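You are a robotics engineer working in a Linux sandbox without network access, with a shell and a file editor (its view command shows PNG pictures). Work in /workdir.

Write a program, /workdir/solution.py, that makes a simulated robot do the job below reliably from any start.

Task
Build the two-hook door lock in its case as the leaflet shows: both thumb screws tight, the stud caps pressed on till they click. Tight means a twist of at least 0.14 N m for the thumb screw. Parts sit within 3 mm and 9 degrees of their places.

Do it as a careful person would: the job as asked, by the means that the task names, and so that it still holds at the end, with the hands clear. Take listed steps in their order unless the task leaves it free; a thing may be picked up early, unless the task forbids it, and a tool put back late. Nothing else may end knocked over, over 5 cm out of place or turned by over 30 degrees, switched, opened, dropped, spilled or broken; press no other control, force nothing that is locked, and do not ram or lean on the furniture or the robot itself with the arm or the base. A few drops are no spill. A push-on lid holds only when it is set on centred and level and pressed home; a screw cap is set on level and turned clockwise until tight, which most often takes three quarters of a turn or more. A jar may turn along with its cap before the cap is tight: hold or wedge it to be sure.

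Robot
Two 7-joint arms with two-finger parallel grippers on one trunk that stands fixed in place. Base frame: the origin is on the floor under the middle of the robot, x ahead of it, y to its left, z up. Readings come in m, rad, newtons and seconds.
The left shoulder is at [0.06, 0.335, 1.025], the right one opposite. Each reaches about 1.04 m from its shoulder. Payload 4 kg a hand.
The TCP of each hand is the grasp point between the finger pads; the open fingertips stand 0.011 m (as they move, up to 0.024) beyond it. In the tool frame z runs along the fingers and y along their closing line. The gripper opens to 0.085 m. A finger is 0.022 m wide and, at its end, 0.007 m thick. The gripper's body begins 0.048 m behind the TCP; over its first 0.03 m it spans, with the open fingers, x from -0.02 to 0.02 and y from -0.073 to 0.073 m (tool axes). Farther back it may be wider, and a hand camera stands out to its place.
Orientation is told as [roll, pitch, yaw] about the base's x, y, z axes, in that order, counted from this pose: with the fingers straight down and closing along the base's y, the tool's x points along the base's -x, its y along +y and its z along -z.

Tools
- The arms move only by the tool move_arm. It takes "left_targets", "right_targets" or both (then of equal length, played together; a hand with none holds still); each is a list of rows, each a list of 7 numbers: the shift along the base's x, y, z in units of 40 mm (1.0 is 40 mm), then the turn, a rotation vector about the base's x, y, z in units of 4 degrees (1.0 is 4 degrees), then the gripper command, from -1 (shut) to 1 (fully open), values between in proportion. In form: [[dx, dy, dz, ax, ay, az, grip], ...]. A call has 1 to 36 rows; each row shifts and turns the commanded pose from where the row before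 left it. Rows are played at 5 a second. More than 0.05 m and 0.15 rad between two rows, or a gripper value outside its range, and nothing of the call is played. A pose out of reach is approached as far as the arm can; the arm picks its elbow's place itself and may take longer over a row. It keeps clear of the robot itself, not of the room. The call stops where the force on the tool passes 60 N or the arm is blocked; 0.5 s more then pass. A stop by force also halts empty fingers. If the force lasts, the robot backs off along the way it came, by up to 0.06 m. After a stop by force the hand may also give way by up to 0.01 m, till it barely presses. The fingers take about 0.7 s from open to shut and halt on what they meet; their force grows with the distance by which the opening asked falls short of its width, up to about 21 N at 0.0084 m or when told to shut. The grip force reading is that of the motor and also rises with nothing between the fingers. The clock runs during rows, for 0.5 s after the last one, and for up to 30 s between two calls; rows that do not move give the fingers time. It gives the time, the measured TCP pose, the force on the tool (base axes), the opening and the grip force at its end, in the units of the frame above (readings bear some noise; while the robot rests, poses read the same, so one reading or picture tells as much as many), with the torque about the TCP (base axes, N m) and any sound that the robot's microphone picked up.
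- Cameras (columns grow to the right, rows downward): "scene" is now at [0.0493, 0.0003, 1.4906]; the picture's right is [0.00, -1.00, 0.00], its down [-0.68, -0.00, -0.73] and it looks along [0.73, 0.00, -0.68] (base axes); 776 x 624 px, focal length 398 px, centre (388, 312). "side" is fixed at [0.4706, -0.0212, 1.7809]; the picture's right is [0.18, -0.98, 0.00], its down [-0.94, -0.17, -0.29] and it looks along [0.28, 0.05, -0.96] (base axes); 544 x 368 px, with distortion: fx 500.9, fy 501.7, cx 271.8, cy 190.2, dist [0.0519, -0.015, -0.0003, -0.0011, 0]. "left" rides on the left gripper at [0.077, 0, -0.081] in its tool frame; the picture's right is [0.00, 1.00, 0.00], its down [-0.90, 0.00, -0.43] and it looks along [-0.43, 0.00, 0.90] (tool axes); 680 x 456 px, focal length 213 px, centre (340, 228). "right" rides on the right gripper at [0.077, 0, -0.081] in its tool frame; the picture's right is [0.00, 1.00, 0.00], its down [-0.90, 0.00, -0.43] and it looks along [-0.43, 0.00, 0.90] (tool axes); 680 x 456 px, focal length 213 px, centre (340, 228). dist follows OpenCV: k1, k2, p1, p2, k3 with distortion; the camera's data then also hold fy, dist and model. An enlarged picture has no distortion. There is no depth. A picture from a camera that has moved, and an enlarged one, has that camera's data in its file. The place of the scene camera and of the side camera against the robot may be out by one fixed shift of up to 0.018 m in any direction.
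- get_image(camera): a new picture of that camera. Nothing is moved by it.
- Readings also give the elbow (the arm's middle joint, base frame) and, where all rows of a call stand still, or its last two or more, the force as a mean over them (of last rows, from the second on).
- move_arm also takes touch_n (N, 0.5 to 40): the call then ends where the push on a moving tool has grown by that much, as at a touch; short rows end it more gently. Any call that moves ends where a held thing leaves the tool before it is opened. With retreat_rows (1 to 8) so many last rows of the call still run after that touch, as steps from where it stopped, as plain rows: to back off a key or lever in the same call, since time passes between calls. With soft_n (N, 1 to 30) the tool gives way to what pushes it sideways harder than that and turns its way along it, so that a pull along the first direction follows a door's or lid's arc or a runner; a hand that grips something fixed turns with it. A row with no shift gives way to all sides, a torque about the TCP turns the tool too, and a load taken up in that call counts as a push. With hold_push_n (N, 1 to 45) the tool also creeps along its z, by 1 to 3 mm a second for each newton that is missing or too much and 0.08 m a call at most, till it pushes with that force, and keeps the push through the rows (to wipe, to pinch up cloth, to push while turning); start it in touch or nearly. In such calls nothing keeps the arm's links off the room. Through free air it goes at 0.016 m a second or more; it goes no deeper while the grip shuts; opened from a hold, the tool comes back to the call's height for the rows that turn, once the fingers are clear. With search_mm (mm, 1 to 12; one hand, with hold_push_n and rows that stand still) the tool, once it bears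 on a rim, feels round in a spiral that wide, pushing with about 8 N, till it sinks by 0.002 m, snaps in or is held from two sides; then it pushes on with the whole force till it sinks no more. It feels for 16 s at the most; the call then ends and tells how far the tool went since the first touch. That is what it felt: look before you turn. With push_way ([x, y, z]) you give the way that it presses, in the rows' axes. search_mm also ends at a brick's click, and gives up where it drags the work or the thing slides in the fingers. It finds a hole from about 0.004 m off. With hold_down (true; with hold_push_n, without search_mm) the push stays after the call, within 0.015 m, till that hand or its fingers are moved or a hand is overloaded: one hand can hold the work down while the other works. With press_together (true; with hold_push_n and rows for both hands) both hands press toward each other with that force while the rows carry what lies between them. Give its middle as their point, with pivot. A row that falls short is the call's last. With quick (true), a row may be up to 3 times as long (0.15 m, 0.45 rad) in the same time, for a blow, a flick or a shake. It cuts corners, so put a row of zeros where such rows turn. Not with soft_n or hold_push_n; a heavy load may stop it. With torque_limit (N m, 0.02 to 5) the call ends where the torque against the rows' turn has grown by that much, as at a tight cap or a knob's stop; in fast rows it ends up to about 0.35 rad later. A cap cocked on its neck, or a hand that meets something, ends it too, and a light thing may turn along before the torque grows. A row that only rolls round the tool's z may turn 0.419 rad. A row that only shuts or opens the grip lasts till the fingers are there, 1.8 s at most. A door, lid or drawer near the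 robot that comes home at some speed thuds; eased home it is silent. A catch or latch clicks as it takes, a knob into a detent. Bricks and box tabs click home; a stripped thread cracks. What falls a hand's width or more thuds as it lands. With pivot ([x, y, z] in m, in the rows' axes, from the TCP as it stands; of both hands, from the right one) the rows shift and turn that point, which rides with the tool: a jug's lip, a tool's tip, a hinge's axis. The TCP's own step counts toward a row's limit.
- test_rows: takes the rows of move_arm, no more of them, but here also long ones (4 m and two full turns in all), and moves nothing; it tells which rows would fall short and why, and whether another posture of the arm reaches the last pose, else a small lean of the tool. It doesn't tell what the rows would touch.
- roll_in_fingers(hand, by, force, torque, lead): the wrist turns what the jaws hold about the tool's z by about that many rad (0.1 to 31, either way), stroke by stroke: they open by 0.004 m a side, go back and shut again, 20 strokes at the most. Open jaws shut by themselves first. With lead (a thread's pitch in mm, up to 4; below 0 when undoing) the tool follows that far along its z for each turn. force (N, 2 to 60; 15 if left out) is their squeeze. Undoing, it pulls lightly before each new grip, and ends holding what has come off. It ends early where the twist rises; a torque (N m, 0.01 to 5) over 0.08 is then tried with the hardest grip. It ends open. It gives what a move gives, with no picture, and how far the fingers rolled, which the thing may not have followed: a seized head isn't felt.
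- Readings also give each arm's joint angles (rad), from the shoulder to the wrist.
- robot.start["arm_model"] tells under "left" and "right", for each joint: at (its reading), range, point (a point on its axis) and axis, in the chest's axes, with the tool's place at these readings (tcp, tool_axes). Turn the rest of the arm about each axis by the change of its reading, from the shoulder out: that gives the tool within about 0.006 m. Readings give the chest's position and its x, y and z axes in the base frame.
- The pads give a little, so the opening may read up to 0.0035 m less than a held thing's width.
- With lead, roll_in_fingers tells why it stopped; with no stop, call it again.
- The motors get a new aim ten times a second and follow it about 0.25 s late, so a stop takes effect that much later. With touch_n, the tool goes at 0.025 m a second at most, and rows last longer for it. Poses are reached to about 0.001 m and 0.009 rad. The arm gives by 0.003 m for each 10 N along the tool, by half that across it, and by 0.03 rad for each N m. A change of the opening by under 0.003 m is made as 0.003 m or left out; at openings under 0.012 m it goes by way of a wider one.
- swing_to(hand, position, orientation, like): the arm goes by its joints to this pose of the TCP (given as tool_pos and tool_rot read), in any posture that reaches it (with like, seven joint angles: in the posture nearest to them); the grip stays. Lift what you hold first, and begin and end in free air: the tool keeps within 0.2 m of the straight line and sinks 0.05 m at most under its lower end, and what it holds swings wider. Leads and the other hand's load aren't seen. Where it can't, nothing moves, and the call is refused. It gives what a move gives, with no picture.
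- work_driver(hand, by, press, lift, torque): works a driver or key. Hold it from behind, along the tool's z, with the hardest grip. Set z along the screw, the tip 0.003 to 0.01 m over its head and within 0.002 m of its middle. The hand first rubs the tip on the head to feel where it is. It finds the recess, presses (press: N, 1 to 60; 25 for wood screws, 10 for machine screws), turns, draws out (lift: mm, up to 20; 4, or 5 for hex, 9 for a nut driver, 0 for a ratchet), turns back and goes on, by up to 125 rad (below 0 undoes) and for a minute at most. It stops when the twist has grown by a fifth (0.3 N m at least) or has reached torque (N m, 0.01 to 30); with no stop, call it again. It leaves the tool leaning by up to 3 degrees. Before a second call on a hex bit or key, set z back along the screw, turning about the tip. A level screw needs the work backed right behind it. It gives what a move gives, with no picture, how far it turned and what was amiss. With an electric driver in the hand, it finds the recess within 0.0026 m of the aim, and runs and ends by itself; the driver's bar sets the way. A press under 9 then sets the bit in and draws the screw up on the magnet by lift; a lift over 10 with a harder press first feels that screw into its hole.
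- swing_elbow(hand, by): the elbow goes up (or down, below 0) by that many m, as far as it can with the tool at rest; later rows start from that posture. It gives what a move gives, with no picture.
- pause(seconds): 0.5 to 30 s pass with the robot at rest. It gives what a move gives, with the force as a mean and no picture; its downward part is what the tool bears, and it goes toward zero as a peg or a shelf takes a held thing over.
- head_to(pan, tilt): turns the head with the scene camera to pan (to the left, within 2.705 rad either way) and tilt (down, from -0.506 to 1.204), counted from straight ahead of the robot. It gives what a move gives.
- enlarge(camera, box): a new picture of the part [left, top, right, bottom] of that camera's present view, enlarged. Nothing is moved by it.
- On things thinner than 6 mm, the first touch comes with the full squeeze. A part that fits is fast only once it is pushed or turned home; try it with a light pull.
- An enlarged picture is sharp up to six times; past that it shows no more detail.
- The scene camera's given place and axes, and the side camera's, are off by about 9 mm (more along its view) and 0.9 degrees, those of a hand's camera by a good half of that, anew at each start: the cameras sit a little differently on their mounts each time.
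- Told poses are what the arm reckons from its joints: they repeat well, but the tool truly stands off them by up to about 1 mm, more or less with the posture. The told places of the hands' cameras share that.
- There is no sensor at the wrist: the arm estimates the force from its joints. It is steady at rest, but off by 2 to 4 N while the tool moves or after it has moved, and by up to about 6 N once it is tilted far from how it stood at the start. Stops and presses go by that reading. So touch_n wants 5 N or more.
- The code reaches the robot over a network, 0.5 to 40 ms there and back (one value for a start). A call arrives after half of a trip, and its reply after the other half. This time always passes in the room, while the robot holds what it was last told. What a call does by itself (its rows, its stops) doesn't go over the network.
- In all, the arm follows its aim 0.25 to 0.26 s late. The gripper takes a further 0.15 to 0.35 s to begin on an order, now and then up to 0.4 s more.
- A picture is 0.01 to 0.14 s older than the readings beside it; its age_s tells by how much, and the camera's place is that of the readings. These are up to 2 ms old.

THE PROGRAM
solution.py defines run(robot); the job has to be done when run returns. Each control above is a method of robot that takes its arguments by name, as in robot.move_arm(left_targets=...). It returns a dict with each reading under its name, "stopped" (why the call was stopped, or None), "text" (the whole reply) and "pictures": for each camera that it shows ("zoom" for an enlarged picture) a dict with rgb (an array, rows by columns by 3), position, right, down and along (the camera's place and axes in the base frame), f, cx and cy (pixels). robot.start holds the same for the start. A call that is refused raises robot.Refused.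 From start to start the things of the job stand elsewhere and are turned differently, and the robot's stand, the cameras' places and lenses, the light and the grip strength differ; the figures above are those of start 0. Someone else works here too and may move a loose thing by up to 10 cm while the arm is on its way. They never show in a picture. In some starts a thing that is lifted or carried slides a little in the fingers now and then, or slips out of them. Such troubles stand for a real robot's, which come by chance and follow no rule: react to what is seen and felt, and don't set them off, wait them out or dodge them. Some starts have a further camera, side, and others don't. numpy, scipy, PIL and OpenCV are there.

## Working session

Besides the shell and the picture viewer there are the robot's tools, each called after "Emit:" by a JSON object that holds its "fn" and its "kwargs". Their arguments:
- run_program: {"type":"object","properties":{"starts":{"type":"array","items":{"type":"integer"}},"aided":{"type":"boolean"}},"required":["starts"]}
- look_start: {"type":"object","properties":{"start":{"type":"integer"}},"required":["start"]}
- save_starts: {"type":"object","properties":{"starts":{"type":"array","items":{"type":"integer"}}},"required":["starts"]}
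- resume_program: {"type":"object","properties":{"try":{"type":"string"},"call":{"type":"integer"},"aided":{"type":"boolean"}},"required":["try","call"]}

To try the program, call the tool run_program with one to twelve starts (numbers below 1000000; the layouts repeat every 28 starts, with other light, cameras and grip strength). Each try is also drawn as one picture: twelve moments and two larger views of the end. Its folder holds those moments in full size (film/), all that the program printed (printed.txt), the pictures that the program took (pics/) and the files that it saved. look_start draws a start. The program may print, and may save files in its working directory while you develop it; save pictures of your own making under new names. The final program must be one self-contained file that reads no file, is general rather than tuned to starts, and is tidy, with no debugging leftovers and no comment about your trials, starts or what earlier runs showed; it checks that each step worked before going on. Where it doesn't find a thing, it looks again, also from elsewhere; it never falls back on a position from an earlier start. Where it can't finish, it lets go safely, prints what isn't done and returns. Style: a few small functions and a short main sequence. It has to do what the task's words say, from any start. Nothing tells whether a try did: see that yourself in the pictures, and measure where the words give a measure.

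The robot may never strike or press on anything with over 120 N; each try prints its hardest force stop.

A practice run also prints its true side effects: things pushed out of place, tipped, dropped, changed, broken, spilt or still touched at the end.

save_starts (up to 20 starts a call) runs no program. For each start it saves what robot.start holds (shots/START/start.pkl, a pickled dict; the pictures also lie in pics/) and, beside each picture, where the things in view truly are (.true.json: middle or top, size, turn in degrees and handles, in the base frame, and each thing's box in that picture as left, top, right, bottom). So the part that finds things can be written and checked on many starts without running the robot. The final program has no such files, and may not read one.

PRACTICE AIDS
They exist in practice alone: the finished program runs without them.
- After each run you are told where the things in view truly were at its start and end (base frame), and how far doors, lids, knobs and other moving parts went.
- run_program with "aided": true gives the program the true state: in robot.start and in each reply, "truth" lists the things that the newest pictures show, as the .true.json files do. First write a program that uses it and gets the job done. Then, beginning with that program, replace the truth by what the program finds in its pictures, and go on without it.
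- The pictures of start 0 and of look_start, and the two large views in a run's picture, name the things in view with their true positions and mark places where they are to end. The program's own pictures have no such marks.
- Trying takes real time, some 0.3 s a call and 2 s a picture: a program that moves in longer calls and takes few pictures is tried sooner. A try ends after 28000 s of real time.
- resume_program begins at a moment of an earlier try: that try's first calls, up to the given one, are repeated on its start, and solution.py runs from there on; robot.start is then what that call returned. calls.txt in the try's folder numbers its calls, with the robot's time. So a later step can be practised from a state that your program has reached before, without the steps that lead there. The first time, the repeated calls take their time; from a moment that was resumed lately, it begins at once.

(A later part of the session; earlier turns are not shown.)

```bash
cd /workdir; cat src/35_survey.py src/40_hand.py
```

```text
# ---------------------------------------------------------------- finding the things on the table

TABLE = 740.0
RACKED = ("bar", "cover")


def tones(rgb):
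    """For each tone of part, how well each pixel's colour suits it."""
    red, green, blue = np.moveaxis(rgb, -1, 0)
    warm, ruddy = (red - blue) / (red + blue + 30) > 0.19, (red - green) / (red + green + 30) > 0.21
    glare, dark = rgb.min(-1) > 150, rgb.max(-1) < 110
    suits = {"brass": warm & ~ruddy | glare, "red": ruddy, "black": dark & ~warm, "grey": ~warm, "pale": ~warm & ~dark}
    return {tone: np.where(fits, 1, 0.4).astype(np.float32) for tone, fits in suits.items()}


def grown(mask, by):
    return cv2.dilate(mask.astype(np.uint8), cv2.getStructuringElement(cv2.MORPH_ELLIPSE, (2 * by + 1,) * 2)) > 0


def window(image, corner, size):
    """A part of an image, with zeros where it reaches beyond."""
    shift = np.float32([[1, 0, -corner[0]], [0, 1, -corner[1]]])
    return cv2.warpAffine(image, shift, (int(size[0]), int(size[1])), flags=cv2.INTER_NEAREST)


def stencil(mask, rim):
    """Weights that give the contrast between a mask and the rim round it."""
    ring = grown(mask, rim) & (mask == 0)
    return (0.5 * mask / max(1, mask.sum()) - 0.5 * ring / max(1, ring.sum())).astype(np.float32)


class Scan:
    """A view of the table, split into its green, the stuff on it that is yet to be named, and the rest."""

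    def __init__(self, view):
        self.view, self.tones = view, tones(view.smooth)
        self.scale = view.scale(view.cast(view.centre, TABLE))
        self.green = greenness(view.smooth) > 0.5
        hand = np.zeros(self.green.shape, np.uint8)
        for box in view.boxes:
            corners = view.project(apply(view.tool, list(itertools.product(*box.T))))
            cv2.fillConvexPoly(hand, cv2.convexHull(corners.astype(np.int32)), 1)
        wide = 2 * int(55 * self.scale) + 1
        rest = np.pad(~self.green, wide, constant_values=True).astype(np.uint8)
        beyond = cv2.morphologyEx(rest, cv2.MORPH_OPEN, np.ones((wide, wide), np.uint8))[wide:-wide, wide:-wide]
        self.stuff = ~self.green & ~grown(hand | beyond, 3)

    def account_for(self, thing):
        mask, corner = self.view.silhouette(*thing.body, margin=8)
        self.stuff &= window(grown(mask, int(2 * self.scale)).astype(np.uint8), -corner, self.view.size) == 0

    def blobs(self):
        """The patches of stuff as (area in square mm, box, centre), largest first."""
        solid = cv2.morphologyEx(self.stuff.astype(np.uint8), cv2.MORPH_OPEN, np.ones((3, 3), np.uint8))
        _, _, stats, centres = cv2.connectedComponentsWithStats(grown(solid, 2).astype(np.uint8))
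        blobs = [(s[4] / self.view.scale(self.view.cast(c, TABLE)) ** 2, s[:4], c) for s, c in zip(stats[1:], centres[1:])]
        return sorted((b for b in blobs if b[0] > 110), key=lambda b: -b[0])

    def evidence(self, kind, corner, size):
        """In a window: 1 for stuff of the kind's colour, down to -1 for the table."""
        stuff, green = (window(mask.astype(np.uint8), corner, size) for mask in (self.stuff, self.green))
        return stuff * (2 * window(self.tones[kind.tone], corner, size) - 1) - green

    def contrast(self, kind, T):
        mask, corner = self.view.silhouette(kind.shape, T, margin=8)
        evidence, weights = self.evidence(kind, corner, mask.shape[::-1]), stencil(mask, int(2 * self.scale) + 1)
        return np.sum(evidence * weights) / (0.3 + 0.7 * np.abs(weights)[evidence != 0].sum())

    def match(self, kind, rest, box, centre):
        """The contrast and pose at which a kind, resting in one way, best covers a blob."""
        shape, view = kind.shape, self.view
        middle = apply(rest, shape.middle)
        spot = view.cast(centre, TABLE + middle[2])
        radius = shape.radius * view.scale(spot)
        zoom = min(1.0, (14 + shape.radius / 6) / radius)
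        pad = int(max(radius, 2 * radius - box[2:].max())) + 12
        corner = box[:2] - pad
        evidence = self.evidence(kind, corner, box[2:] + 2 * pad)
        evidence = cv2.resize(evidence, None, fx=zoom, fy=zoom, interpolation=cv2.INTER_AREA)
        best = (-1, None)
        for yaw in kind.yaws(rest, 5 if shape.radius > 60 else 15):
            T = pose(spot, yaw) @ pose(-middle) @ rest
            mask, at = view.silhouette(shape, T, margin=3, zoom=zoom)
            if np.all(np.less_equal(mask.shape, evidence.shape)):
                _, score, _, found = cv2.minMaxLoc(cv2.matchTemplate(evidence, stencil(mask, 2), cv2.TM_CCORR))
                if score > best[0]:
                    moved = view.cast(centre + corner + (found - at + 0.5) / zoom - 0.5, spot[2])
                    best = (score, pose(moved - spot) @ T)
        return best


def likeness(kind, guess, scans, others):
    """How well the scans that show it bear out a kind near a guessed pose, and the pose that the best of them gives."""
    shape, results = kind.shape, []
    racked, middle = kind.name in RACKED, apply(guess, shape.middle)
    spread = freedom(guess, (2.5, 2.5, 3 * racked), (3 * racked, 3 * racked, 2.5 if shape.radius > 60 else 7), pose(middle))
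    for scan in scans:
        shown = scan.view.shows(apply(guess, shape.skin[::len(shape.skin) // 40 + 1])).mean()
        if shown > 0.5:
            found = fit(shape, guess, spread, [scan.view], others)
            results.append((shown ** 4, (found.support + scan.contrast(kind, found.pose)) / 2, found.pose))
    if not results:
        return Fit(guess, 0.0)
    weights, scores, poses = zip(*results)
    return Fit(poses[np.argmax(np.multiply(weights, scores))], np.average(scores, weights=weights))


def variants(kind, T, view):
    """The poses that look much like T in a view: turned end for end, and lower down for what may be off its rack."""
    middle = apply(T, kind.shape.middle)
    places = [view.cast(view.project(middle), middle[2] - drop) for drop in ((0, 8) if kind.name in RACKED else (0,))]
    return [pose(place, yaw) @ pose(-middle) @ T for place in places for yaw in (0, 180) if yaw in kind.yaws(T, 180)]


def name_blob(blob, scan, scans, options, others, crowd):
    """Fits of the (kind, rest) options that a blob may be, or be a part of where it is up to crowd times their size."""
    area, box, centre = blob
    spot, matches, fits = scan.view.cast(centre, TABLE), [], {}
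    for kind, rest in options:
        rest = pose((0, 0, 9 if kind.name in RACKED else 0)) @ rest
        size = grown(scan.view.silhouette(kind.shape, pose(spot) @ rest, 2)[0], 2).sum() / scan.view.scale(spot) ** 2
        low, high = (0.45 / crowd, 12) if kind.shape.radius > 60 else (0.45, 1.7 * crowd)
        if low < area / size < high:
            matches.append((*scan.match(kind, rest, box, centre), kind))
    least = max([0.3] + [score - 0.2 for score, _, _ in matches])
    for score, T, kind in matches:
        for guess in variants(kind, T, scan.view) if score > least else ():
            fits[kind] = best_fit([likeness(kind, guess, scans, others), fits.get(kind, Fit(guess, 0.0))])
    return fits


def find_things(scans, wanted, known):
    """The things that the scans show besides the known ones; wanted lists the kind of each that there should be.

    Where some are known already, the others may have had a fall."""
    sightings, things = [], list(known)

    def note(fits):
        kind = max(fits, key=lambda kind: fits[kind].support)
        sightings.append(fits)
        things.append(Thing(kind, fits[kind].pose))
        for scan in scans:
            scan.account_for(things[-1])
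        search_stand(things[-1])

    def search_stand(stand, spindle=KINDS["spindle"]):
        if stand.kind.name == "stand" and spindle in wanted:
            found = best_fit(likeness(spindle, stand.pose @ pose((x, 0, 4)), scans, [stand.body]) for x in STAND_HOLES)
            if found.support > 0.5:
                note({spindle: found})

    for thing in known:
        for scan in scans:
            scan.account_for(thing)
        search_stand(thing)
    for least, crowd in ((0.66, 1), (0.58, 1), (0.5, 4), (0.4, 4)):
        sure = [thing.kind for thing in things[len(known):]]
        options = [(kind, rest) for kind in dict.fromkeys(wanted) if sure.count(kind) < wanted.count(kind)
                   for rest in kind.rests[:None if known else 1]]
        for scan in scans:
            for blob in scan.blobs():
                x, y, width, height = blob[1]
                if scan.stuff[y:y + height, x:x + width].sum() > 0.4 * blob[0] * scan.scale ** 2:
                    fits = name_blob(blob, scan, scans, options, [t.body for t in things if t.kind.name in RACKED], crowd)
                    if fits and best_fit(fits.values()).support > least:
                        note(fits)
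    scores = np.array([[fits[kind].support if kind in fits else 0 for kind in wanted] for fits in sightings])
    pairs = zip(*linear_sum_assignment(scores.reshape(len(sightings), len(wanted)), maximize=True))
    return [Thing(wanted[k], sightings[i][wanted[k]].pose, bool(known)) for i, k in pairs if scores[i, k] > 0.35]


def still_there(thing, scans, things):
    others = [other.body for other in things if other is not thing and other.kind.name in RACKED + ("stand",)]
    found = likeness(thing.kind, thing.pose, scans, others)
    return found.support > 0.55 and norm(apply(found.pose, thing.kind.shape.middle) - thing.middle) < 5


class Table:
    """A map of the table's top, and the leaflet that stands at its back."""
    CELL, CORNER, SIZE = 4.0, np.array([380.0, -760.0]), (170, 380)

    def __init__(self, scans, things):
        cells = np.stack(np.indices(self.SIZE), -1).reshape(-1, 2) * self.CELL + self.CORNER
        points = np.c_[cells, np.full(len(cells), TABLE)]
        top = self.covered([thing.skin for thing in things])
        for scan in scans:
            pixels = scan.view.project(points).reshape(*self.SIZE, 2).astype(np.float32)
            top |= cv2.remap(scan.green.astype(np.uint8), pixels, None, cv2.INTER_NEAREST) > 0
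        patches = ndimage.label(ndimage.binary_opening(ndimage.binary_closing(top, iterations=2), iterations=3))[0]
        self.top = ndimage.binary_fill_holes(patches == np.bincount(patches[patches > 0]).argmax())
        columns = np.flatnonzero(self.top.any(0))[6:-6:2]
        edge = np.c_[self.SIZE[0] - self.top[::-1, columns].argmax(0), columns] * self.CELL + self.CORNER
        self.leaflet = np.concatenate([np.c_[edge + (0.2 * z, 0), np.full(len(edge), TABLE + z)] for z in range(0, 300, 12)])

    def cells(self, points):
        index = np.clip(np.round((points[..., :2] - self.CORNER) / self.CELL).astype(int), 0, np.array(self.SIZE) - 1)
        return index[..., 0], index[..., 1]

    def covered(self, clouds):
        grid = np.zeros(self.SIZE, bool)
        for points in clouds:
            grid[self.cells(points)] = True
        return grid

    def room(self, clouds, points):
        """How far each of the points is from the table's edge and from the clouds of points."""
        return self.CELL * ndimage.distance_transform_edt(self.top & ~self.covered(clouds))[self.cells(points)]
# ---------------------------------------------------------------- the hands

DOWN = np.diag([-1.0, 1.0, -1.0])
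STILL = np.zeros(6)
PICTURE = np.array([680, 456])
ROW_UNITS = np.array([40, 40, 40, 4, 4, 4])
UPPER_ARM, FOREARM, WRIST, REACH = 421.0, 314.4, 309.5, 727.0
HOVER, APPROACH, RELEASE = 55.0, 7.0, 4.0


class Trouble(Exception):
    """A step that did not work out."""


def tool_pose(x, y, z, yaw, pitch=0.0, roll=0.0):
    """The tool at a place, tipped from straight down about its own level axes and then yawed."""
    return pose((x, y, z), rot=turn((0, 0, yaw)) @ turn((roll, pitch, 0)) @ DOWN)


def raised(T, by):
    return pose((0, 0, by)) @ T


def tip_height(tool, opening):
    """How high over the table the pads' lowest point is."""
    return apply(tool, pad_corners(round(opening)))[:, 2].min() - TABLE


class Hand:
    """One arm with its gripper and camera."""

    def __init__(self, robot, side, sign):
        self.robot, self.side, self.sign = robot, side, sign
        self.shoulder = 1000 * np.array(robot.start["chest position"]) + (60, 335 * sign, 0)
        self.home = tool_pose(500, 450 * sign, 1000, 180)
        self.asked, self.level, self.load, self.heard = FULLY_OPEN, 0.0, None, ""
        self.swing(self.home[:3, 3], self.wrist_turn(self.home))

    def call(self, control, **arguments):
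        """Calls one of the robot's controls and takes in this hand's readings."""
        try:
            reply = getattr(self.robot, control)(**arguments)
        except self.robot.Refused as refusal:
            raise Trouble(f"{control} was refused: {refusal}") from refusal
        rot = Rotation.from_euler("xyz", reply[self.side + "_tool_rot"]).as_matrix() @ DOWN
        self.tool = raised(pose(1000 * np.array(reply[self.side + "_tool_pos"]), rot=rot), self.level)
        self.opening, self.joints = 1000 * reply[self.side + "_opening"], np.degrees(reply[self.side + "_joint angles"])
        self.heard += str(reply.get("heard", ""))
        if "left the tool" in (reply["stopped"] or ""):
            if self.load:
                raise Trouble(f"the {self.load.thing.kind.name} slipped out of the fingers")
            reply["stopped"] = None
        return reply

    def relevel(self, by):
        """Corrects the heights that the arm tells."""
        self.level, self.tool = self.level + by, raised(self.tool, by)

    def stance(self, T):
        """The arguments of tool_pose for T, with the yaw in the span that this wrist can turn through."""
        lean = unit(T[:2, 2]) * arccos(-T[2, 2])
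        tipping = np.array([lean[1], -lean[0], 0])
        yaw, outward = bearing(-(turn(-tipping) @ T[:3, 0])), bearing(T[:3, 3] - self.shoulder)
        roll, pitch, _ = turn((0, 0, -yaw)) @ tipping
        return np.r_[T[:3, 3], outward + self.sign * (self.sign * (yaw - outward) % 360), pitch, roll]

    def wrist_turn(self, T):
        return self.stance(T)[3] - bearing(T[:3, 3] - self.shoulder)

    def swing(self, place, wrist_turn):
        """Goes by its joints to a place, upright, where rows would drag the elbow out.

        With a load only the wrist turns; without, the elbow also comes back on top."""
        outward = bearing(place - self.shoulder)
        joints = np.array([-self.sign * outward, 45, 0, 70, 0, 65, 180 - self.sign * wrist_turn])
        if self.load:
            joints = np.r_[self.joints[:6], self.joints[6] - self.sign * (wrist_turn - self.wrist_turn(self.tool))]
        reply = self.call("swing_to", hand=self.side, position=((place - (0, 0, self.level)) / 1000).tolist(),
                          orientation=[0, 0, float(np.radians(outward + wrist_turn))],
                          like=np.radians(joints.clip(-174, 174)).tolist())
        if reply["stopped"]:
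            raise Trouble(f"the {self.side} arm was stopped")

    def strain(self, tools):
        """A cost for working at each of many poses, which is infinite where the arm can't."""
        along = tools[..., :3, 2]
        wrist = tools[..., :3, 3] - WRIST * along - self.shoulder
        span, outward = norm(wrist[..., :2], axis=-1), unit(wrist * (1, 1, 0))
        stretch = np.maximum(norm(wrist, axis=-1), np.hypot(span, wrist[..., 2] + HOVER))
        elbow = arccos((FOREARM ** 2 + stretch ** 2 - UPPER_ARM ** 2) / (2 * FOREARM * stretch))
        slope = (np.arctan2(wrist[..., 2] + HOVER, span) - np.radians(elbow))[..., None]
        forearm, under = np.cos(slope) * outward + np.sin(slope) * Z, np.sin(slope) * outward - np.cos(slope) * Z
        bend = np.sum(forearm * along, -1)
        twist = arccos(-np.sum(unit(forearm - bend[..., None] * along) * tools[..., :3, 0], -1))
        across = 335 - self.sign * np.stack([wrist[..., 1] + self.shoulder[1], tools[..., 1, 3]])
        tilt = arccos(-along[..., 2])
        cost = (np.maximum(stretch - 705, 0) / 12 + np.maximum(35 - twist, 0) / 8 + tilt / 20 + (tilt / 42) ** 2 +
                np.maximum(across.max(0) - 435, 0) / 60 + np.maximum(-across[0] - 130, 0) / 40)
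        possible = ((stretch < REACH) & (span > 330) & (bend > -0.36) & (bend < 0.97) & (np.sum(under * along, -1) > -0.1) &
                    (twist > 20) & (across.max(0) < 575) & (tilt < 62))
        return np.where(possible, cost, np.inf)

    def within_reach(self, T):
        wrist = apply(T, (0, 0, -WRIST)) - self.shoulder
        beyond = norm(wrist[:2]) - np.sqrt((REACH + 2) ** 2 - wrist[2] ** 2)
        return pose((*(-max(beyond, 0) * unit(wrist[:2])), 0)) @ T

    def steps(self, *goals, stride=38.0):
        """Short nudges that take the tool by way of the goals."""
        steps, here, start = [], self.tool, self.stance(self.tool)
        for end in map(self.stance, goals):
            count = int(np.ceil(max(norm((end - start)[:3]) / stride, norm((end - start)[3:]) / 7.5) - 0.01))
            for stance in np.linspace(start, end, count + 1)[1:]:
                there = self.within_reach(tool_pose(*stance))
                pieces = int(norm(offset(there, here)[:3]) / 48) + 1
                steps += [offset(there, here) / pieces] * pieces
                here, start = there, end
        return steps

    def play(self, steps, **options):
        """Plays nudges of the tool as rows, and tells whether they were stopped."""
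        rows = [[*map(float, step / ROW_UNITS), 2 * self.asked / FULLY_OPEN - 1] for step in steps]
        return any(self.call("move_arm", **{self.side + "_targets": rows[k:k + 36]}, **options)["stopped"]
                   for k in range(0, len(rows), 36))

    def move(self, *goals, stride=38.0):
        """Goes through free air by way of the goals and comes to rest."""
        for route in (goals, goals[-1:], goals[-1:]):
            if self.play(self.steps(*route, stride=stride) + [STILL] * 2):
                raise Trouble(f"the {self.side} arm was stopped")
            if np.all(np.abs(offset(self.tool, self.within_reach(goals[-1]))) < 4):
                return
        raise Trouble(f"the {self.side} hand did not get to where it was sent")

    def feel(self, down, stride=2.0):
        """Goes slowly down by up to some way, and tells whether something was touched."""
        count = int(abs(down) / stride) + 1
        return self.play([np.r_[-Z * down / count, 0, 0, 0]] * count, touch_n=6.0)

    def press(self, force):
        self.play([STILL] * 5, hold_push_n=force, push_way=[0, 0, -1])

    def trim(self, goal, within):
        """Settles on a goal nearby. The arm ignores very short steps, so it makes those as a step out and one back."""
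        least = np.array([2, 2, 2, 1.3, 1.3, 1.3])
        for _ in range(5):
            miss = offset(goal, self.tool)
            wrong = np.abs(miss) > within
            if not wrong.any():
                return
            change = wrong * (miss - 0.4 * np.clip(miss, -0.7, 0.7))
            out = np.where(np.abs(change) < least, -np.sign(change) * least, 0)
            if self.play([out, change - out, STILL, STILL]):
                raise Trouble(f"the {self.side} hand was stopped")

    def open_to(self, opening):
        self.asked = float(np.clip(opening, 0, FULLY_OPEN))
        self.play([STILL] * 3)

    def let_go(self):
        """Opens a little and lifts off the work."""
        self.load = None
        self.open_to(self.opening + RELEASE + 0.5)
        self.move(raised(self.tool, 45), stride=12)

    def picture(self, box=None):
        if box is None:
            return self.robot.get_image(camera=self.side)["pictures"][self.side]
        return self.robot.enlarge(camera=self.side, box=[int(v) for v in box])["pictures"]["zoom"]

    def gauge_camera(self):
        """Finds how the camera sits on the hand from where it shows the open fingers."""
        self.move(tool_pose(650, 300 * self.sign, 920, 270 * self.sign))
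        whole = self.picture()
        self.f, self.tint = whole["f"], tint_of(whole["rgb"])
        close = [self.picture(box) for box in ((140, 240, 310, 354), (370, 240, 540, 354), (255, 342, 425, 456))]
        told = pose(1000 * np.array(whole["position"]), rot=np.array([whole["right"], whole["down"], whole["along"]]).T)
        self.mount, here = inv(self.tool) @ told, np.eye(4)
        for pictures, shift in (([whole], 5.0), ([whole] + close, 1.5), (close, 1.0)):
            views = [View(p["rgb"].astype(np.float32), p["f"], (p["cx"] - 0.5, p["cy"] - 0.5), self.mount, here, KNUCKLES)
                     for p in pictures]
            found = fit(OPEN_FINGERS, here, freedom(here, [shift] * 3, [0.7] * 3), views)
            self.mount = inv(found.pose) @ self.mount
        return found.support

    def view(self, boxes):
        """A view put together from rows of enlarged pictures."""
        pictures = [[self.picture(box) for box in row] for row in boxes]
        rgb = np.vstack([np.hstack([balanced(p["rgb"], self.tint) for p in row]) for row in pictures])
        first = pictures[0][0]
        return View(rgb, first["f"], (first["cx"] - 0.5, first["cy"] - 0.5), self.tool @ self.mount, self.tool,
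                    gripper_boxes(self.opening)[:7])

    def overlook(self):
        return self.view([[(u, v, u + 255, v + 171) for u in (85, 340)] for v in (0, 171)])

    def look(self, points, margin=8.0):
        """An enlarged view of the points, with a margin round them."""
        local = apply(inv(self.tool @ self.mount), points)
        depth = np.maximum(local[:, 2:], 20)
        pixels, rim = self.f * local[:, :2] / depth + PICTURE / 2, self.f * margin / depth
        low, high = np.clip([(pixels - rim).min(0), (pixels + rim).max(0)], 0, PICTURE)
        size = PICTURE * np.clip(((high - low) / PICTURE).max(), 0.2, 1)
        corner = np.clip((low + high - size) / 2, 0, PICTURE - size)
        return self.view([[np.round(np.r_[corner, corner + size])]])
```

```bash
cd /workdir; cat src/50_plan.py src/60_bench.py src/70_job.py
```

```text
# ---------------------------------------------------------------- choosing a hand, a grip and a way

NOTHING = np.zeros((0, 3))
DETOUR = 8.0


@dataclass
class Hold:
    """A way to grip a part: the tool's pose in the part's frame with the fingers as deep as they need go."""
    grip: Grip
    tool: np.ndarray
    patch: np.ndarray
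    cost: float

    def backed(self, by):
        return self.tool @ pose((0, 0, -by))

    def looseness(self, back):
        """A cost for how little of the pads, and how far from the grip's middle, bears on the part."""
        x, _, z = apply(inv(self.backed(back)), self.patch).T
        bite = np.minimum(PAD_WIDTH / 2 - np.abs(x), fingertip(self.grip.width) - z)
        if bite.max() < 1.7:
            return np.inf
        return 10 / min(bite.max(), 7) + norm(self.patch[bite > 0, :2].mean(0) - self.grip.centre) / 6

    def clearance(self, T, points, spare, margin):
        """How far the tool must back off, with the part at T, to be clear of the table and the points."""
        tool, width = T @ self.tool, self.grip.width
        if tool[2, 2] > -0.45:
            return 99.0
        boxes = gripper_boxes(width, width + spare)
        lowest = np.where(tool[2, :3] > 0, boxes[:, 0], boxes[:, 1]) @ tool[2, :3] + tool[2, 3] - TABLE
        pads = min(tip_height(tool, width), tip_height(tool, width + spare))
        sunk = max(0.6 - pads, 1 - lowest[[1, 2, 4, 5]].min(), 6 - lowest[6:].min()) / -tool[2, 2]
        crowded = overreach(tool, boxes, points, margin) + min(1.0, 0.1 * np.ptp(self.grip.heights))
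        return np.clip(max(sunk, crowded), 0, 99)


def overreach(tool, boxes, points, margin):
    """How far the tool must back off along its axis for its boxes, widened by a margin, to be clear of the points."""
    x, y, z = apply(inv(tool), points).T
    near = (np.abs(x) < 110) & (np.abs(y) < 80) & (z < 30)
    x, y, z = x[near], np.abs(y[near]), z[near]
    inside = [z[(x > low[0] - margin) & (x < high[0] + margin) & (y > low[1] - margin) & (y < high[1] + margin)] - high[2]
              for low, high in boxes if high[1] > 0]
    return -np.concatenate(inside + [[99.0]]).min()


@cache
def holds_of(kind):
    holds = []
    for grip in kind.grips:
        bearings = range(0, 360, ROUND) if grip.across is None else (grip.across, grip.across + 180)
        (u0, u1), (z0, z1) = grip.span, grip.heights
        for across, shift, tilt in itertools.product(bearings, {0, -grip.shift, grip.shift}, range(-180, 180, 10)):
            frame = pose((*grip.centre, 0), across - 90)
            patch = apply(frame, np.mgrid[u0:u1 + 0.1, :1, z0:z1 + 0.1:0.5].reshape(3, -1).T)
            pinch = tool_pose(0, 0, (z0 + min(z1, z0 + 14)) / 2, 0, tilt)
            hold = Hold(grip, frame @ pinch @ pose((shift, 0, 8 - fingertip(grip.width))), patch, grip.cost + abs(shift) / 30)
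            if any((rest @ hold.tool)[2, 2] < -0.45 for rest in kind.rests):
                own = overreach(hold.tool, gripper_boxes(grip.width + 1.5, grip.width + APPROACH), kind.shape.skin, 0)
                hold.tool = hold.backed(max(0, own + 1))
                holds += [hold] * bool(hold.looseness(0) < np.inf)
    return holds


@dataclass
class Plan:
    """A hand, its hold, its tool's pose in the part's frame, and which of the goals the part is to go to."""
    hand: Hand
    hold: Hold
    tool: np.ndarray
    goal: int
    cost: float


def around(points, T, radius=230):
    return points[norm(points[:, :2] - T[:2, 3], axis=1) < radius]


def best_plan(hands, thing, goals, extra, points):
    """The cheapest way to take a thing to one of the goals, each with an extra cost, or None."""
    start, goals = thing.pose, np.array(goals)
    holds = [hold for hold in holds_of(thing.kind) if (start @ hold.tool)[2, 2] < -0.45]
    tools = np.array([hold.tool for hold in holds]).reshape(-1, 4, 4)
    bounds = np.array([hand.strain(start @ tools) + hand.strain(goals[:, None] @ tools) for hand in hands])
    bounds += np.array([hold.cost for hold in holds]) + np.reshape(extra, (-1, 1))
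    near_start, near_goal = around(points, start), cache(lambda g: around(points, goals[g]))
    at_start = cache(lambda h: holds[h].clearance(start, near_start, APPROACH, 1.5))
    at_goal = cache(lambda g, h: holds[h].clearance(goals[g], near_goal(g), RELEASE, 0.8))
    start_cost = cache(lambda h: holds[h].looseness(at_start(h)))
    best, limit = None, np.inf
    for k, g, h in zip(*np.unravel_index(np.argsort(bounds, None)[:6000], bounds.shape)):
        if not bounds[k, g, h] + 1.4 < limit:
            break
        if bounds[k, g, h] + start_cost(h) < limit:
            back = max(at_start(h), at_goal(g, h))
            cost = bounds[k, g, h] + holds[h].looseness(back)
            if cost < limit:
                best, limit = Plan(hands[k], holds[h], holds[h].backed(back), g, cost), cost
    return best


def hold_costs(hands, kind, places, points):
    """Half the cost of each hand and hold, for each of many places where a part lies the same way up."""
    holds, near = holds_of(kind), around(points, places[0])
    own = np.array([hold.cost + hold.looseness(hold.clearance(places[0], near, RELEASE, 0.8)) for hold in holds]) / 2
    usable = np.isfinite(own)
    tools = places[:, None] @ np.array([hold.tool for hold in holds])[usable]
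    costs = np.full((len(places), len(hands), len(holds)), np.inf, np.float32)
    costs[:, :, usable] = own[usable] + np.stack([hand.strain(tools) for hand in hands], 1)
    return costs


def clear_spots(table, kind, rest, clouds):
    """Places on the table where a part may be set down among the clouds of points, and a cost for each."""
    step = 20 if kind.shape.radius > 60 else 30
    spots = np.array([pose((x, y, TABLE), yaw) for yaw in range(0, 360, 30)
                      for x in range(520, 790, step) for y in range(-440, 441, step)]) @ rest
    sample = kind.shape.skin[::len(kind.shape.skin) // 150 + 1]
    room = table.room(clouds, sample @ spots[:, :3, :3].transpose(0, 2, 1) + spots[:, None, :3, 3]).min(1)
    return spots[room > 14], np.maximum(45 - room[room > 14], 0) / 5


def stopovers(hands, table, thing, clouds, goal, lock):
    """The best places to set a thing down on its way to a goal in the lock, and what each leaves to be paid.

    A part that has fallen over is stood upright first, which may take several stops."""
    kind = thing.kind
    groups = [clear_spots(table, kind, rest, clouds) for rest in kind.rests[:1 if thing.upright else None]]
    groups = [group for group in groups if len(group[0])]
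    if not groups:
        raise Trouble(f"there is no room for the {kind.name}")
    spots, crowding = map(np.concatenate, zip(*groups))
    here = np.concatenate([hold_costs(hands, kind, places, NOTHING) for places, _ in groups])
    onward = (here + hold_costs(hands, kind, goal[None], lock)).min((1, 2)) + crowding
    onward[spots[:, 2, 2] < 0.999] = np.inf
    for _ in range(3):
        by_hold = (here + onward[:, None, None]).min(0)
        onward = np.minimum(onward, (here + by_hold).min((1, 2)) + crowding + DETOUR)
    whole = (here + hold_costs(hands, kind, thing.pose[None], np.concatenate(clouds))).min((1, 2)) + onward
    best = np.argsort(whole + norm(spots[:, :2, 3] - thing.pose[:2, 3], axis=1) / 200)[:200]
    return spots[best], onward[best] + norm(spots[best, :2, 3] - thing.pose[:2, 3], axis=1) / 200


SITE = np.array([(x, y, 0) for x in np.linspace(-126, 126, 43) for y in np.linspace(-32, 36, 12)] +
                [(x, y, 0) for x in np.linspace(-66, 80, 25) for y in np.linspace(-53, -32, 5)])


def in_the_way(thing, site):
    """How far a thing is from where the lock will take up room with the case at a site."""
    return cdist(thing.skin[::len(thing.skin) // 60 + 1, :2], apply(site, SITE)[:, :2]).min()


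def site_costs(hands, table, case, things):
    """Sites for the case, its present one first, with a cost for the reach and the clearing that each would take."""
    sites = np.array([case.pose] + [pose((x, y, TABLE), side * 90 + yaw) for side in BOTH for yaw in range(-30, 31, 10)
                                    for x in range(550, 720, 10) for y in range(-150, 151, 10)])
    points = SITE @ sites[:, :3, :3].transpose(0, 2, 1) + sites[:, None, :3, 3]
    room = table.room([thing.skin for thing in things if not thing.kind.grips], points).min(1)
    sites, points, room = (values[room > 8] for values in (sites, points, room))
    costs = np.maximum(25 - room, 0) / 6 + np.maximum(70 - table.room([], points).min(1), 0) / 15
    costs += np.array([5.0 * (not np.allclose(site, case.pose)) for site in sites])
    for thing in things:
        if thing.kind.grips and thing is not case:
            gap = Table.CELL * ndimage.distance_transform_edt(~table.covered([thing.skin]))[table.cells(points)].min(1)
            costs += np.where(gap < 12, 20 if thing.kind.name == "screw" else 12, np.maximum(35 - gap, 0) / 8)
    for name, *seat in LEAFLET:
        seats = sites[:, :3, :3] @ seat + sites[:, :3, 3]
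        spans = np.array([norm(seats[:, :2] - hand.shoulder[:2], axis=1) for hand in hands])
        costs += np.maximum(spans.min(0) - 690, 0) / (1 if name == "screw" else 6)
        for thing in (thing for thing in things if thing.kind.name == name):
            far = [max(norm(thing.middle[:2] - hand.shoulder[:2]) - 710, 0) / 25 for hand in hands]
            direct = (np.maximum(spans - 680, 0) / 10 + np.array(far)[:, None]).min(0)
            costs += np.minimum(direct, min(far) + 8) / thing.kind.count
    return sites, costs
# ---------------------------------------------------------------- looking at things and moving them

OUTLOOKS = ((660, 110, 370), (620, 40, 300), (690, 190, 440))
TURNING_LINE = 660.0


def levelled(T):
    return pose(T[:3, 3], bearing(T[:3, 0]))


@dataclass
class Load:
    """A held thing, its pose in the tool's frame, and the width at which it is gripped."""
    thing: Thing
    held: np.ndarray
    width: float


class Bench:
    """The two hands, the table and what is known of the things on it."""

    def __init__(self, robot):
        self.hands = [Hand(robot, "left", 1), Hand(robot, "right", -1)]
        self.things, self.table, self.site, self.surveys, self.stale = [], None, None, 0, True
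        for hand in self.hands:
            self.use(hand).gauge_camera()

    @property
    def lock(self):
        return [thing for thing in self.things if thing.seat is not None]

    def named(self, name):
        return [thing for thing in self.things if thing.kind.name == name]

    def obstacles(self, but=None):
        return np.concatenate([thing.skin for thing in self.things if thing is not but] + [self.table.leaflet])

    def neighbours(self, thing):
        return [other.body for other in self.things if other is not thing and
                norm(other.middle - thing.middle) < other.kind.shape.radius + thing.kind.shape.radius + 20]

    def use(self, hand):
        """Gets the other hand out of the way."""
        for other in self.hands:
            if other is not hand and norm(offset(other.tool, other.home)[:3]) > 20:
                self.travel(other, other.home)
        return hand

    def travel(self, hand, goal):
        """Takes a hand and its load over everything to a goal, turning well off the leaflet."""
        change = hand.stance(goal) - hand.stance(hand.tool)
        if norm(change[:2]) < 8 and norm(change[3:]) < 5:
            return hand.move(raised(goal, max(0, -change[2])), goal)
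        load = [apply(hand.load.held, hand.load.thing.kind.shape.corners)] if hand.load else []
        corners = np.concatenate([*load, *(list(itertools.product(*box.T)) for box in gripper_boxes(hand.opening))])
        ceiling = 12 + max([TABLE + 45] + [apply(thing.pose, thing.kind.shape.corners)[:, 2].max() for thing in self.things])

        def over(T, line=np.inf):
            return pose((min(0, line - T[0, 3]), 0, max(0, ceiling - apply(T, corners)[:, 2].min()))) @ T

        if abs(hand.wrist_turn(goal) - hand.wrist_turn(hand.tool)) > 40:
            upright = over(tool_pose(*hand.stance(hand.tool)[:4]), TURNING_LINE)
            hand.move(over(hand.tool), over(hand.tool, TURNING_LINE), upright)
            hand.swing(hand.tool[:3, 3], hand.wrist_turn(goal))
        hand.move(over(hand.tool), over(hand.tool, TURNING_LINE), over(goal, TURNING_LINE), over(goal), goal)

    def survey(self):
        """Looks over the whole table, from other places each time, and finds the things that are not in the lock."""
        x, *sides = OUTLOOKS[self.surveys % len(OUTLOOKS)]
        self.surveys, scans = self.surveys + 1, []
        for hand in self.hands:
            self.use(hand).asked = FULLY_OPEN
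            for y in sides:
                tool = tool_pose(0, 0, 0, 180, 15)
                self.travel(hand, pose((x, y * hand.sign, TABLE + 360) - apply(tool, hand.mount[:3, 3])) @ tool)
                scans.append(Scan(hand.overlook()))
        lock = self.lock
        wanted = [kind for kind in KINDS.values() for _ in range(kind.count - sum(t.kind is kind for t in lock))]
        self.things = lock + find_things(scans, wanted, lock)
        self.table = Table(scans, self.things)

    def locate(self, hand, thing):
        """Finds a thing again from close by."""
        shape, racked = thing.kind.shape, thing.kind.name in RACKED
        view = hand.look(apply(thing.pose, shape.corners), 12)
        spread = freedom(thing.pose, (2.5, 2.5, 3 if racked else 0.3), [2 * racked] * 2 + [1.5 if shape.radius > 60 else 5],
                         pose(thing.middle))
        yaws = range(0, 180, 15) if thing.kind.name == "cylinder" else (0,)
        found = max((fit(shape, thing.pose @ pose(yaw=yaw), spread, [view], self.neighbours(thing)) for yaw in yaws),
                    key=lambda found: found.support)
        if found.support < 0.4:
            raise Trouble(f"the {thing.kind.name} is not where it was")
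        thing.pose = found.pose

    def locate_lock(self, hand, others=()):
        """Finds the case again, or its cover once that is on, and with it all that is in the lock."""
        lock = self.lock
        main = max(lock, key=lambda thing: {"cover": 2, "case": 1}.get(thing.kind.name, 0))
        view = hand.look(apply(main.pose, main.kind.shape.corners), 5)
        others = [thing.body for thing in lock if thing is not main] + list(others)
        found = fit(main.kind.shape, main.pose, freedom(main.pose, (2, 2, 1), (0.3, 0.3, 1)), [view], others)
        if found.support < 0.35:
            raise Trouble("the case is not where it was")
        sunk = main.pose[2, 3] - found.pose[2, 3]
        hand.relevel(sunk)
        moved = raised(levelled(found.pose), sunk) @ inv(levelled(main.pose))
        for thing in lock:
            thing.pose = moved @ thing.pose

    def locate_in_hand(self, hand):
        """Finds how a held thing sits in the fingers."""
        load = hand.load
        if abs(hand.opening - load.width) > 3:
            hand.load = None
            raise Trouble(f"the {load.thing.kind.name} slipped out of the fingers")
        shape, guess = load.thing.kind.shape, hand.tool @ load.held
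        view, pinch = hand.look(apply(guess, shape.corners)), hand.tool @ pose((0, 0, fingertip(load.width) - 5))
        firm = fit(shape, guess, freedom(guess, (0.7, 0.3, 0.2), (0.3, 0.3, 1), pinch), [view])
        slid = fit(shape, guess, freedom(guess, (3, 0.3, 3), (0.5, 6, 2), pinch), [view])
        load.held = inv(hand.tool) @ (slid if slid.support > firm.support + 0.08 else firm).pose

    def pick(self, thing, goals, extra, hands):
        """Looks at a thing from close by, grips it so that it can go to one of the goals, and lifts it."""
        name, points = thing.kind.name, self.obstacles(thing)
        for height in (45, 10):
            plan = best_plan(hands, thing.kind, thing.pose, goals, extra, points)
            if plan is None:
                raise Trouble(f"no hand can take the {name} there")
            hands = [hand := self.use(plan.hand)]
            hand.asked, grasp = min(FULLY_OPEN, plan.grip.width + APPROACH), thing.pose @ plan.tool
            self.travel(hand, raised(grasp, height))
            if height > 10:
                self.locate(hand, thing)
        hand.trim(raised(grasp, 10), (0.6, 0.6, 2, 0.6, 0.6, 0.8))
        if hand.feel(hand.tool[2, 3] - grasp[2, 3], stride=3) and hand.tool[2, 3] > grasp[2, 3] + 1.5:
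            raise Trouble(f"the fingers met something over the {name}")
        hand.open_to(0)
        if abs(hand.opening - plan.grip.width) > 2.5:
            raise Trouble(f"the fingers did not close on the {name}")
        hand.load = Load(thing, pose((inv(hand.tool) @ grasp)[:3, 3] * (1, 0, 1)) @ inv(plan.tool), plan.grip.width)
        hand.move(raised(hand.tool, 36), stride=12)
        return plan

    def let_go(self, hand):
        hand.open_to(hand.opening + RELEASE + 0.5)
        hand.load = None
        hand.move(raised(hand.tool, 45), stride=12)

    def set_down(self, hand, spot):
        """Sets a held thing down on the table."""
        load = hand.load
        self.travel(hand, raised(spot, 45) @ inv(load.held))
        self.locate_in_hand(hand)
        hand.move(raised(spot, 8) @ inv(load.held), stride=15)
        hand.feel(12)
        there = hand.tool @ load.held
        load.thing.pose = pose((*there[:2, 3], TABLE), bearing(there[:3, 0]))
        self.let_go(hand)

    def shift(self, thing, goals, extra):
        """Takes a thing to one of some places on the table."""
        plan = self.pick(thing, goals, extra, self.hands)
        self.set_down(plan.hand, plan.goal)

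    def spots_for(self, thing):
        others = [other.skin for other in self.things if other is not thing]
        return clear_spots(self.table, thing.kind, others + [apply(self.site, SITE)])

    def free_hands(self):
        """Sets down what a hand still holds, and lifts the hands off the work."""
        for hand in self.hands:
            if hand.load and abs(hand.opening - hand.load.width) < 3:
                spots, costs = self.spots_for(hand.load.thing)
                costs += hand.strain(spots @ inv(hand.load.held)) + norm(spots[:, :2, 3] - hand.tool[:2, 3], axis=1) / 100
                self.set_down(hand, spots[costs.argmin()])
            elif hand.tool[2, 3] < TABLE + 100:
                self.let_go(hand)
            hand.load = None

    def relay(self, thing, seat):
        """Sets a thing down on a clear spot from which it can be taken to its seat."""
        spots, costs = self.spots_for(thing)
        lock = np.concatenate([other.skin for other in self.lock] + [self.table.leaflet])
        costs += onward_costs(self.hands, thing.kind, spots, self.site @ seat, lock)
        best = np.argsort(costs + np.random.default_rng(0).random(len(costs)))[:400]
        self.shift(thing, spots[best], costs[best])
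# ---------------------------------------------------------------- the job

def set_up_case(bench):
    """Puts the case where both hands reach it well, after clearing that place."""
    case, = bench.named("case")
    sites, costs = site_costs(bench.hands, bench.table, case, bench.things)
    bench.site = sites[costs.argmin()]
    for thing in bench.things:
        if thing is not case and thing.kind.grips and in_the_way(thing, bench.site) < 10:
            bench.relay(thing, next(pose(seat) for name, *seat in LEAFLET if name == thing.kind.name))
    if not np.allclose(bench.site, case.pose):
        bench.shift(case, [bench.site], [0])
    case.seat = np.eye(4)


def place_of(bench, kind, seat):
    """Where a seat is now, going by the part that it mates with."""
    mate, case = bench.named(MATES.get(kind.name, "case"))[0], bench.named("case")[0]
    place = levelled(mate.pose) @ inv(mate.seat) @ seat
    return raised(place, case.pose[2, 3] + seat[2, 3] - place[2, 3])


def insert(bench, hand, seat):
    """Lowers a held part into its seat."""
    load, kind = hand.load, hand.load.thing.kind
    for attempt in range(2):
        bench.travel(hand, raised(place_of(bench, kind, seat), kind.entry + 25) @ inv(load.held))
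        bench.locate_in_hand(hand)
        bench.locate_lock(hand, [(kind.shape, hand.tool @ load.held)])
        place = place_of(bench, kind, seat)
        goal = place @ inv(load.held)
        show = lambda what: log("  ", what, kind.name, offset(inv(bench.site) @ hand.tool @ load.held, inv(bench.site) @ place), hand.force)
        hand.move(raised(goal, kind.entry + 4), stride=12)
        hand.trim(raised(goal, kind.entry + 4), (0.3, 0.3, 2, 0.4, 0.4, 0.2 if kind.shape.radius > 60 else 0.6))
        show("trimmed")
        hand.feel(kind.entry + 8)
        show("touch")
        if hand.tool[2, 3] - goal[2, 3] > 0.7:
            hand.play([STILL] * 5, hold_push_n=30 if kind.name == "cap" else 12, push_way=[0, 0, -1])
            show("press")
        if kind.name == "screw":
            return
        if hand.tool[2, 3] - goal[2, 3] > 1.7:
            hand.play([STILL] * 2, hold_push_n=12, push_way=[0, 0, -1], search_mm=2)
            show("search")
        if hand.tool[2, 3] - goal[2, 3] < 1.7:
            return
    raise Trouble(f"the {kind.name} does not go in")


def tighten(hand):
    for _ in range(3):
        reply = hand.call("roll_in_fingers", hand=hand.side, by=31, torque=0.2, lead=1.0)
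        log("rolled", hand.tool[:3, 3], hand.opening, reply["stopped"], reply[hand.side + "_moment"])
        if reply["stopped"]:
            break


def fit_part(bench, kind, seat):
    seats = [seat @ pose(yaw=yaw) for yaw in range(0, 360, kind.period)]
    bench.site = bench.named("case")[0].pose
    goals, extra = [place_of(bench, kind, seat) for seat in seats], [0] * len(seats)
    loose = [thing for thing in bench.named(kind.name) if thing.seat is None]
    if not loose:
        raise Trouble(f"the {kind.name} was not found")
    plans = [best_plan(bench.hands, kind, thing.pose, goals, extra, bench.obstacles(thing)) for thing in loose]
    costs = [plan.cost if plan else np.inf for plan in plans]
    thing = loose[np.argmin(costs)]
    if min(costs) > 14:
        bench.relay(thing, seat)
    plan = bench.pick(thing, goals, extra, bench.hands)
    hand, seat = plan.hand, next(seat for seat, goal in zip(seats, goals) if goal is plan.goal)
    insert(bench, hand, seat)
    if kind.name == "screw":
        tighten(hand)
    bench.let_go(hand)
    thing.pose = place_of(bench, kind, seat)
    bench.locate_lock(hand, [thing.body])
    thing.pose = guess = place_of(bench, kind, seat)
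    view = hand.look(apply(guess, kind.shape.corners))
    found = fit(kind.shape, guess, freedom(guess, (1, 1, 1), (1, 1, 2)), [view], bench.neighbours(thing))
    case = bench.named("case")[0].pose
    log("verify", kind.name, offset(inv(case) @ found.pose, seat), round(found.support, 2))
    found = fit(kind.shape, guess, freedom(guess, (1, 1, 0.1), (0.1, 0.1, 2)), [view], bench.neighbours(thing))
    log("seat", kind.name, offset(inv(case) @ found.pose, seat), round(found.support, 2))
    thing.pose, thing.seat = found.pose, seat
    hand.play([STILL])


def next_step(bench):
    if bench.stale:
        bench.free_hands()
        bench.survey()
        bench.stale = False
    elif not bench.lock:
        set_up_case(bench)
    else:
        name, *seat = LEAFLET[len(bench.lock) - 1]
        fit_part(bench, KINDS[name], pose(seat))


def run(robot):
    bench, troubles = Bench(robot), 0
    while len(bench.lock) <= len(LEAFLET) and troubles < 4:
        try:
            next_step(bench)
        except Trouble as trouble:
            print(trouble)
            troubles, bench.stale = troubles + 1, True
    bench.use(None)
```

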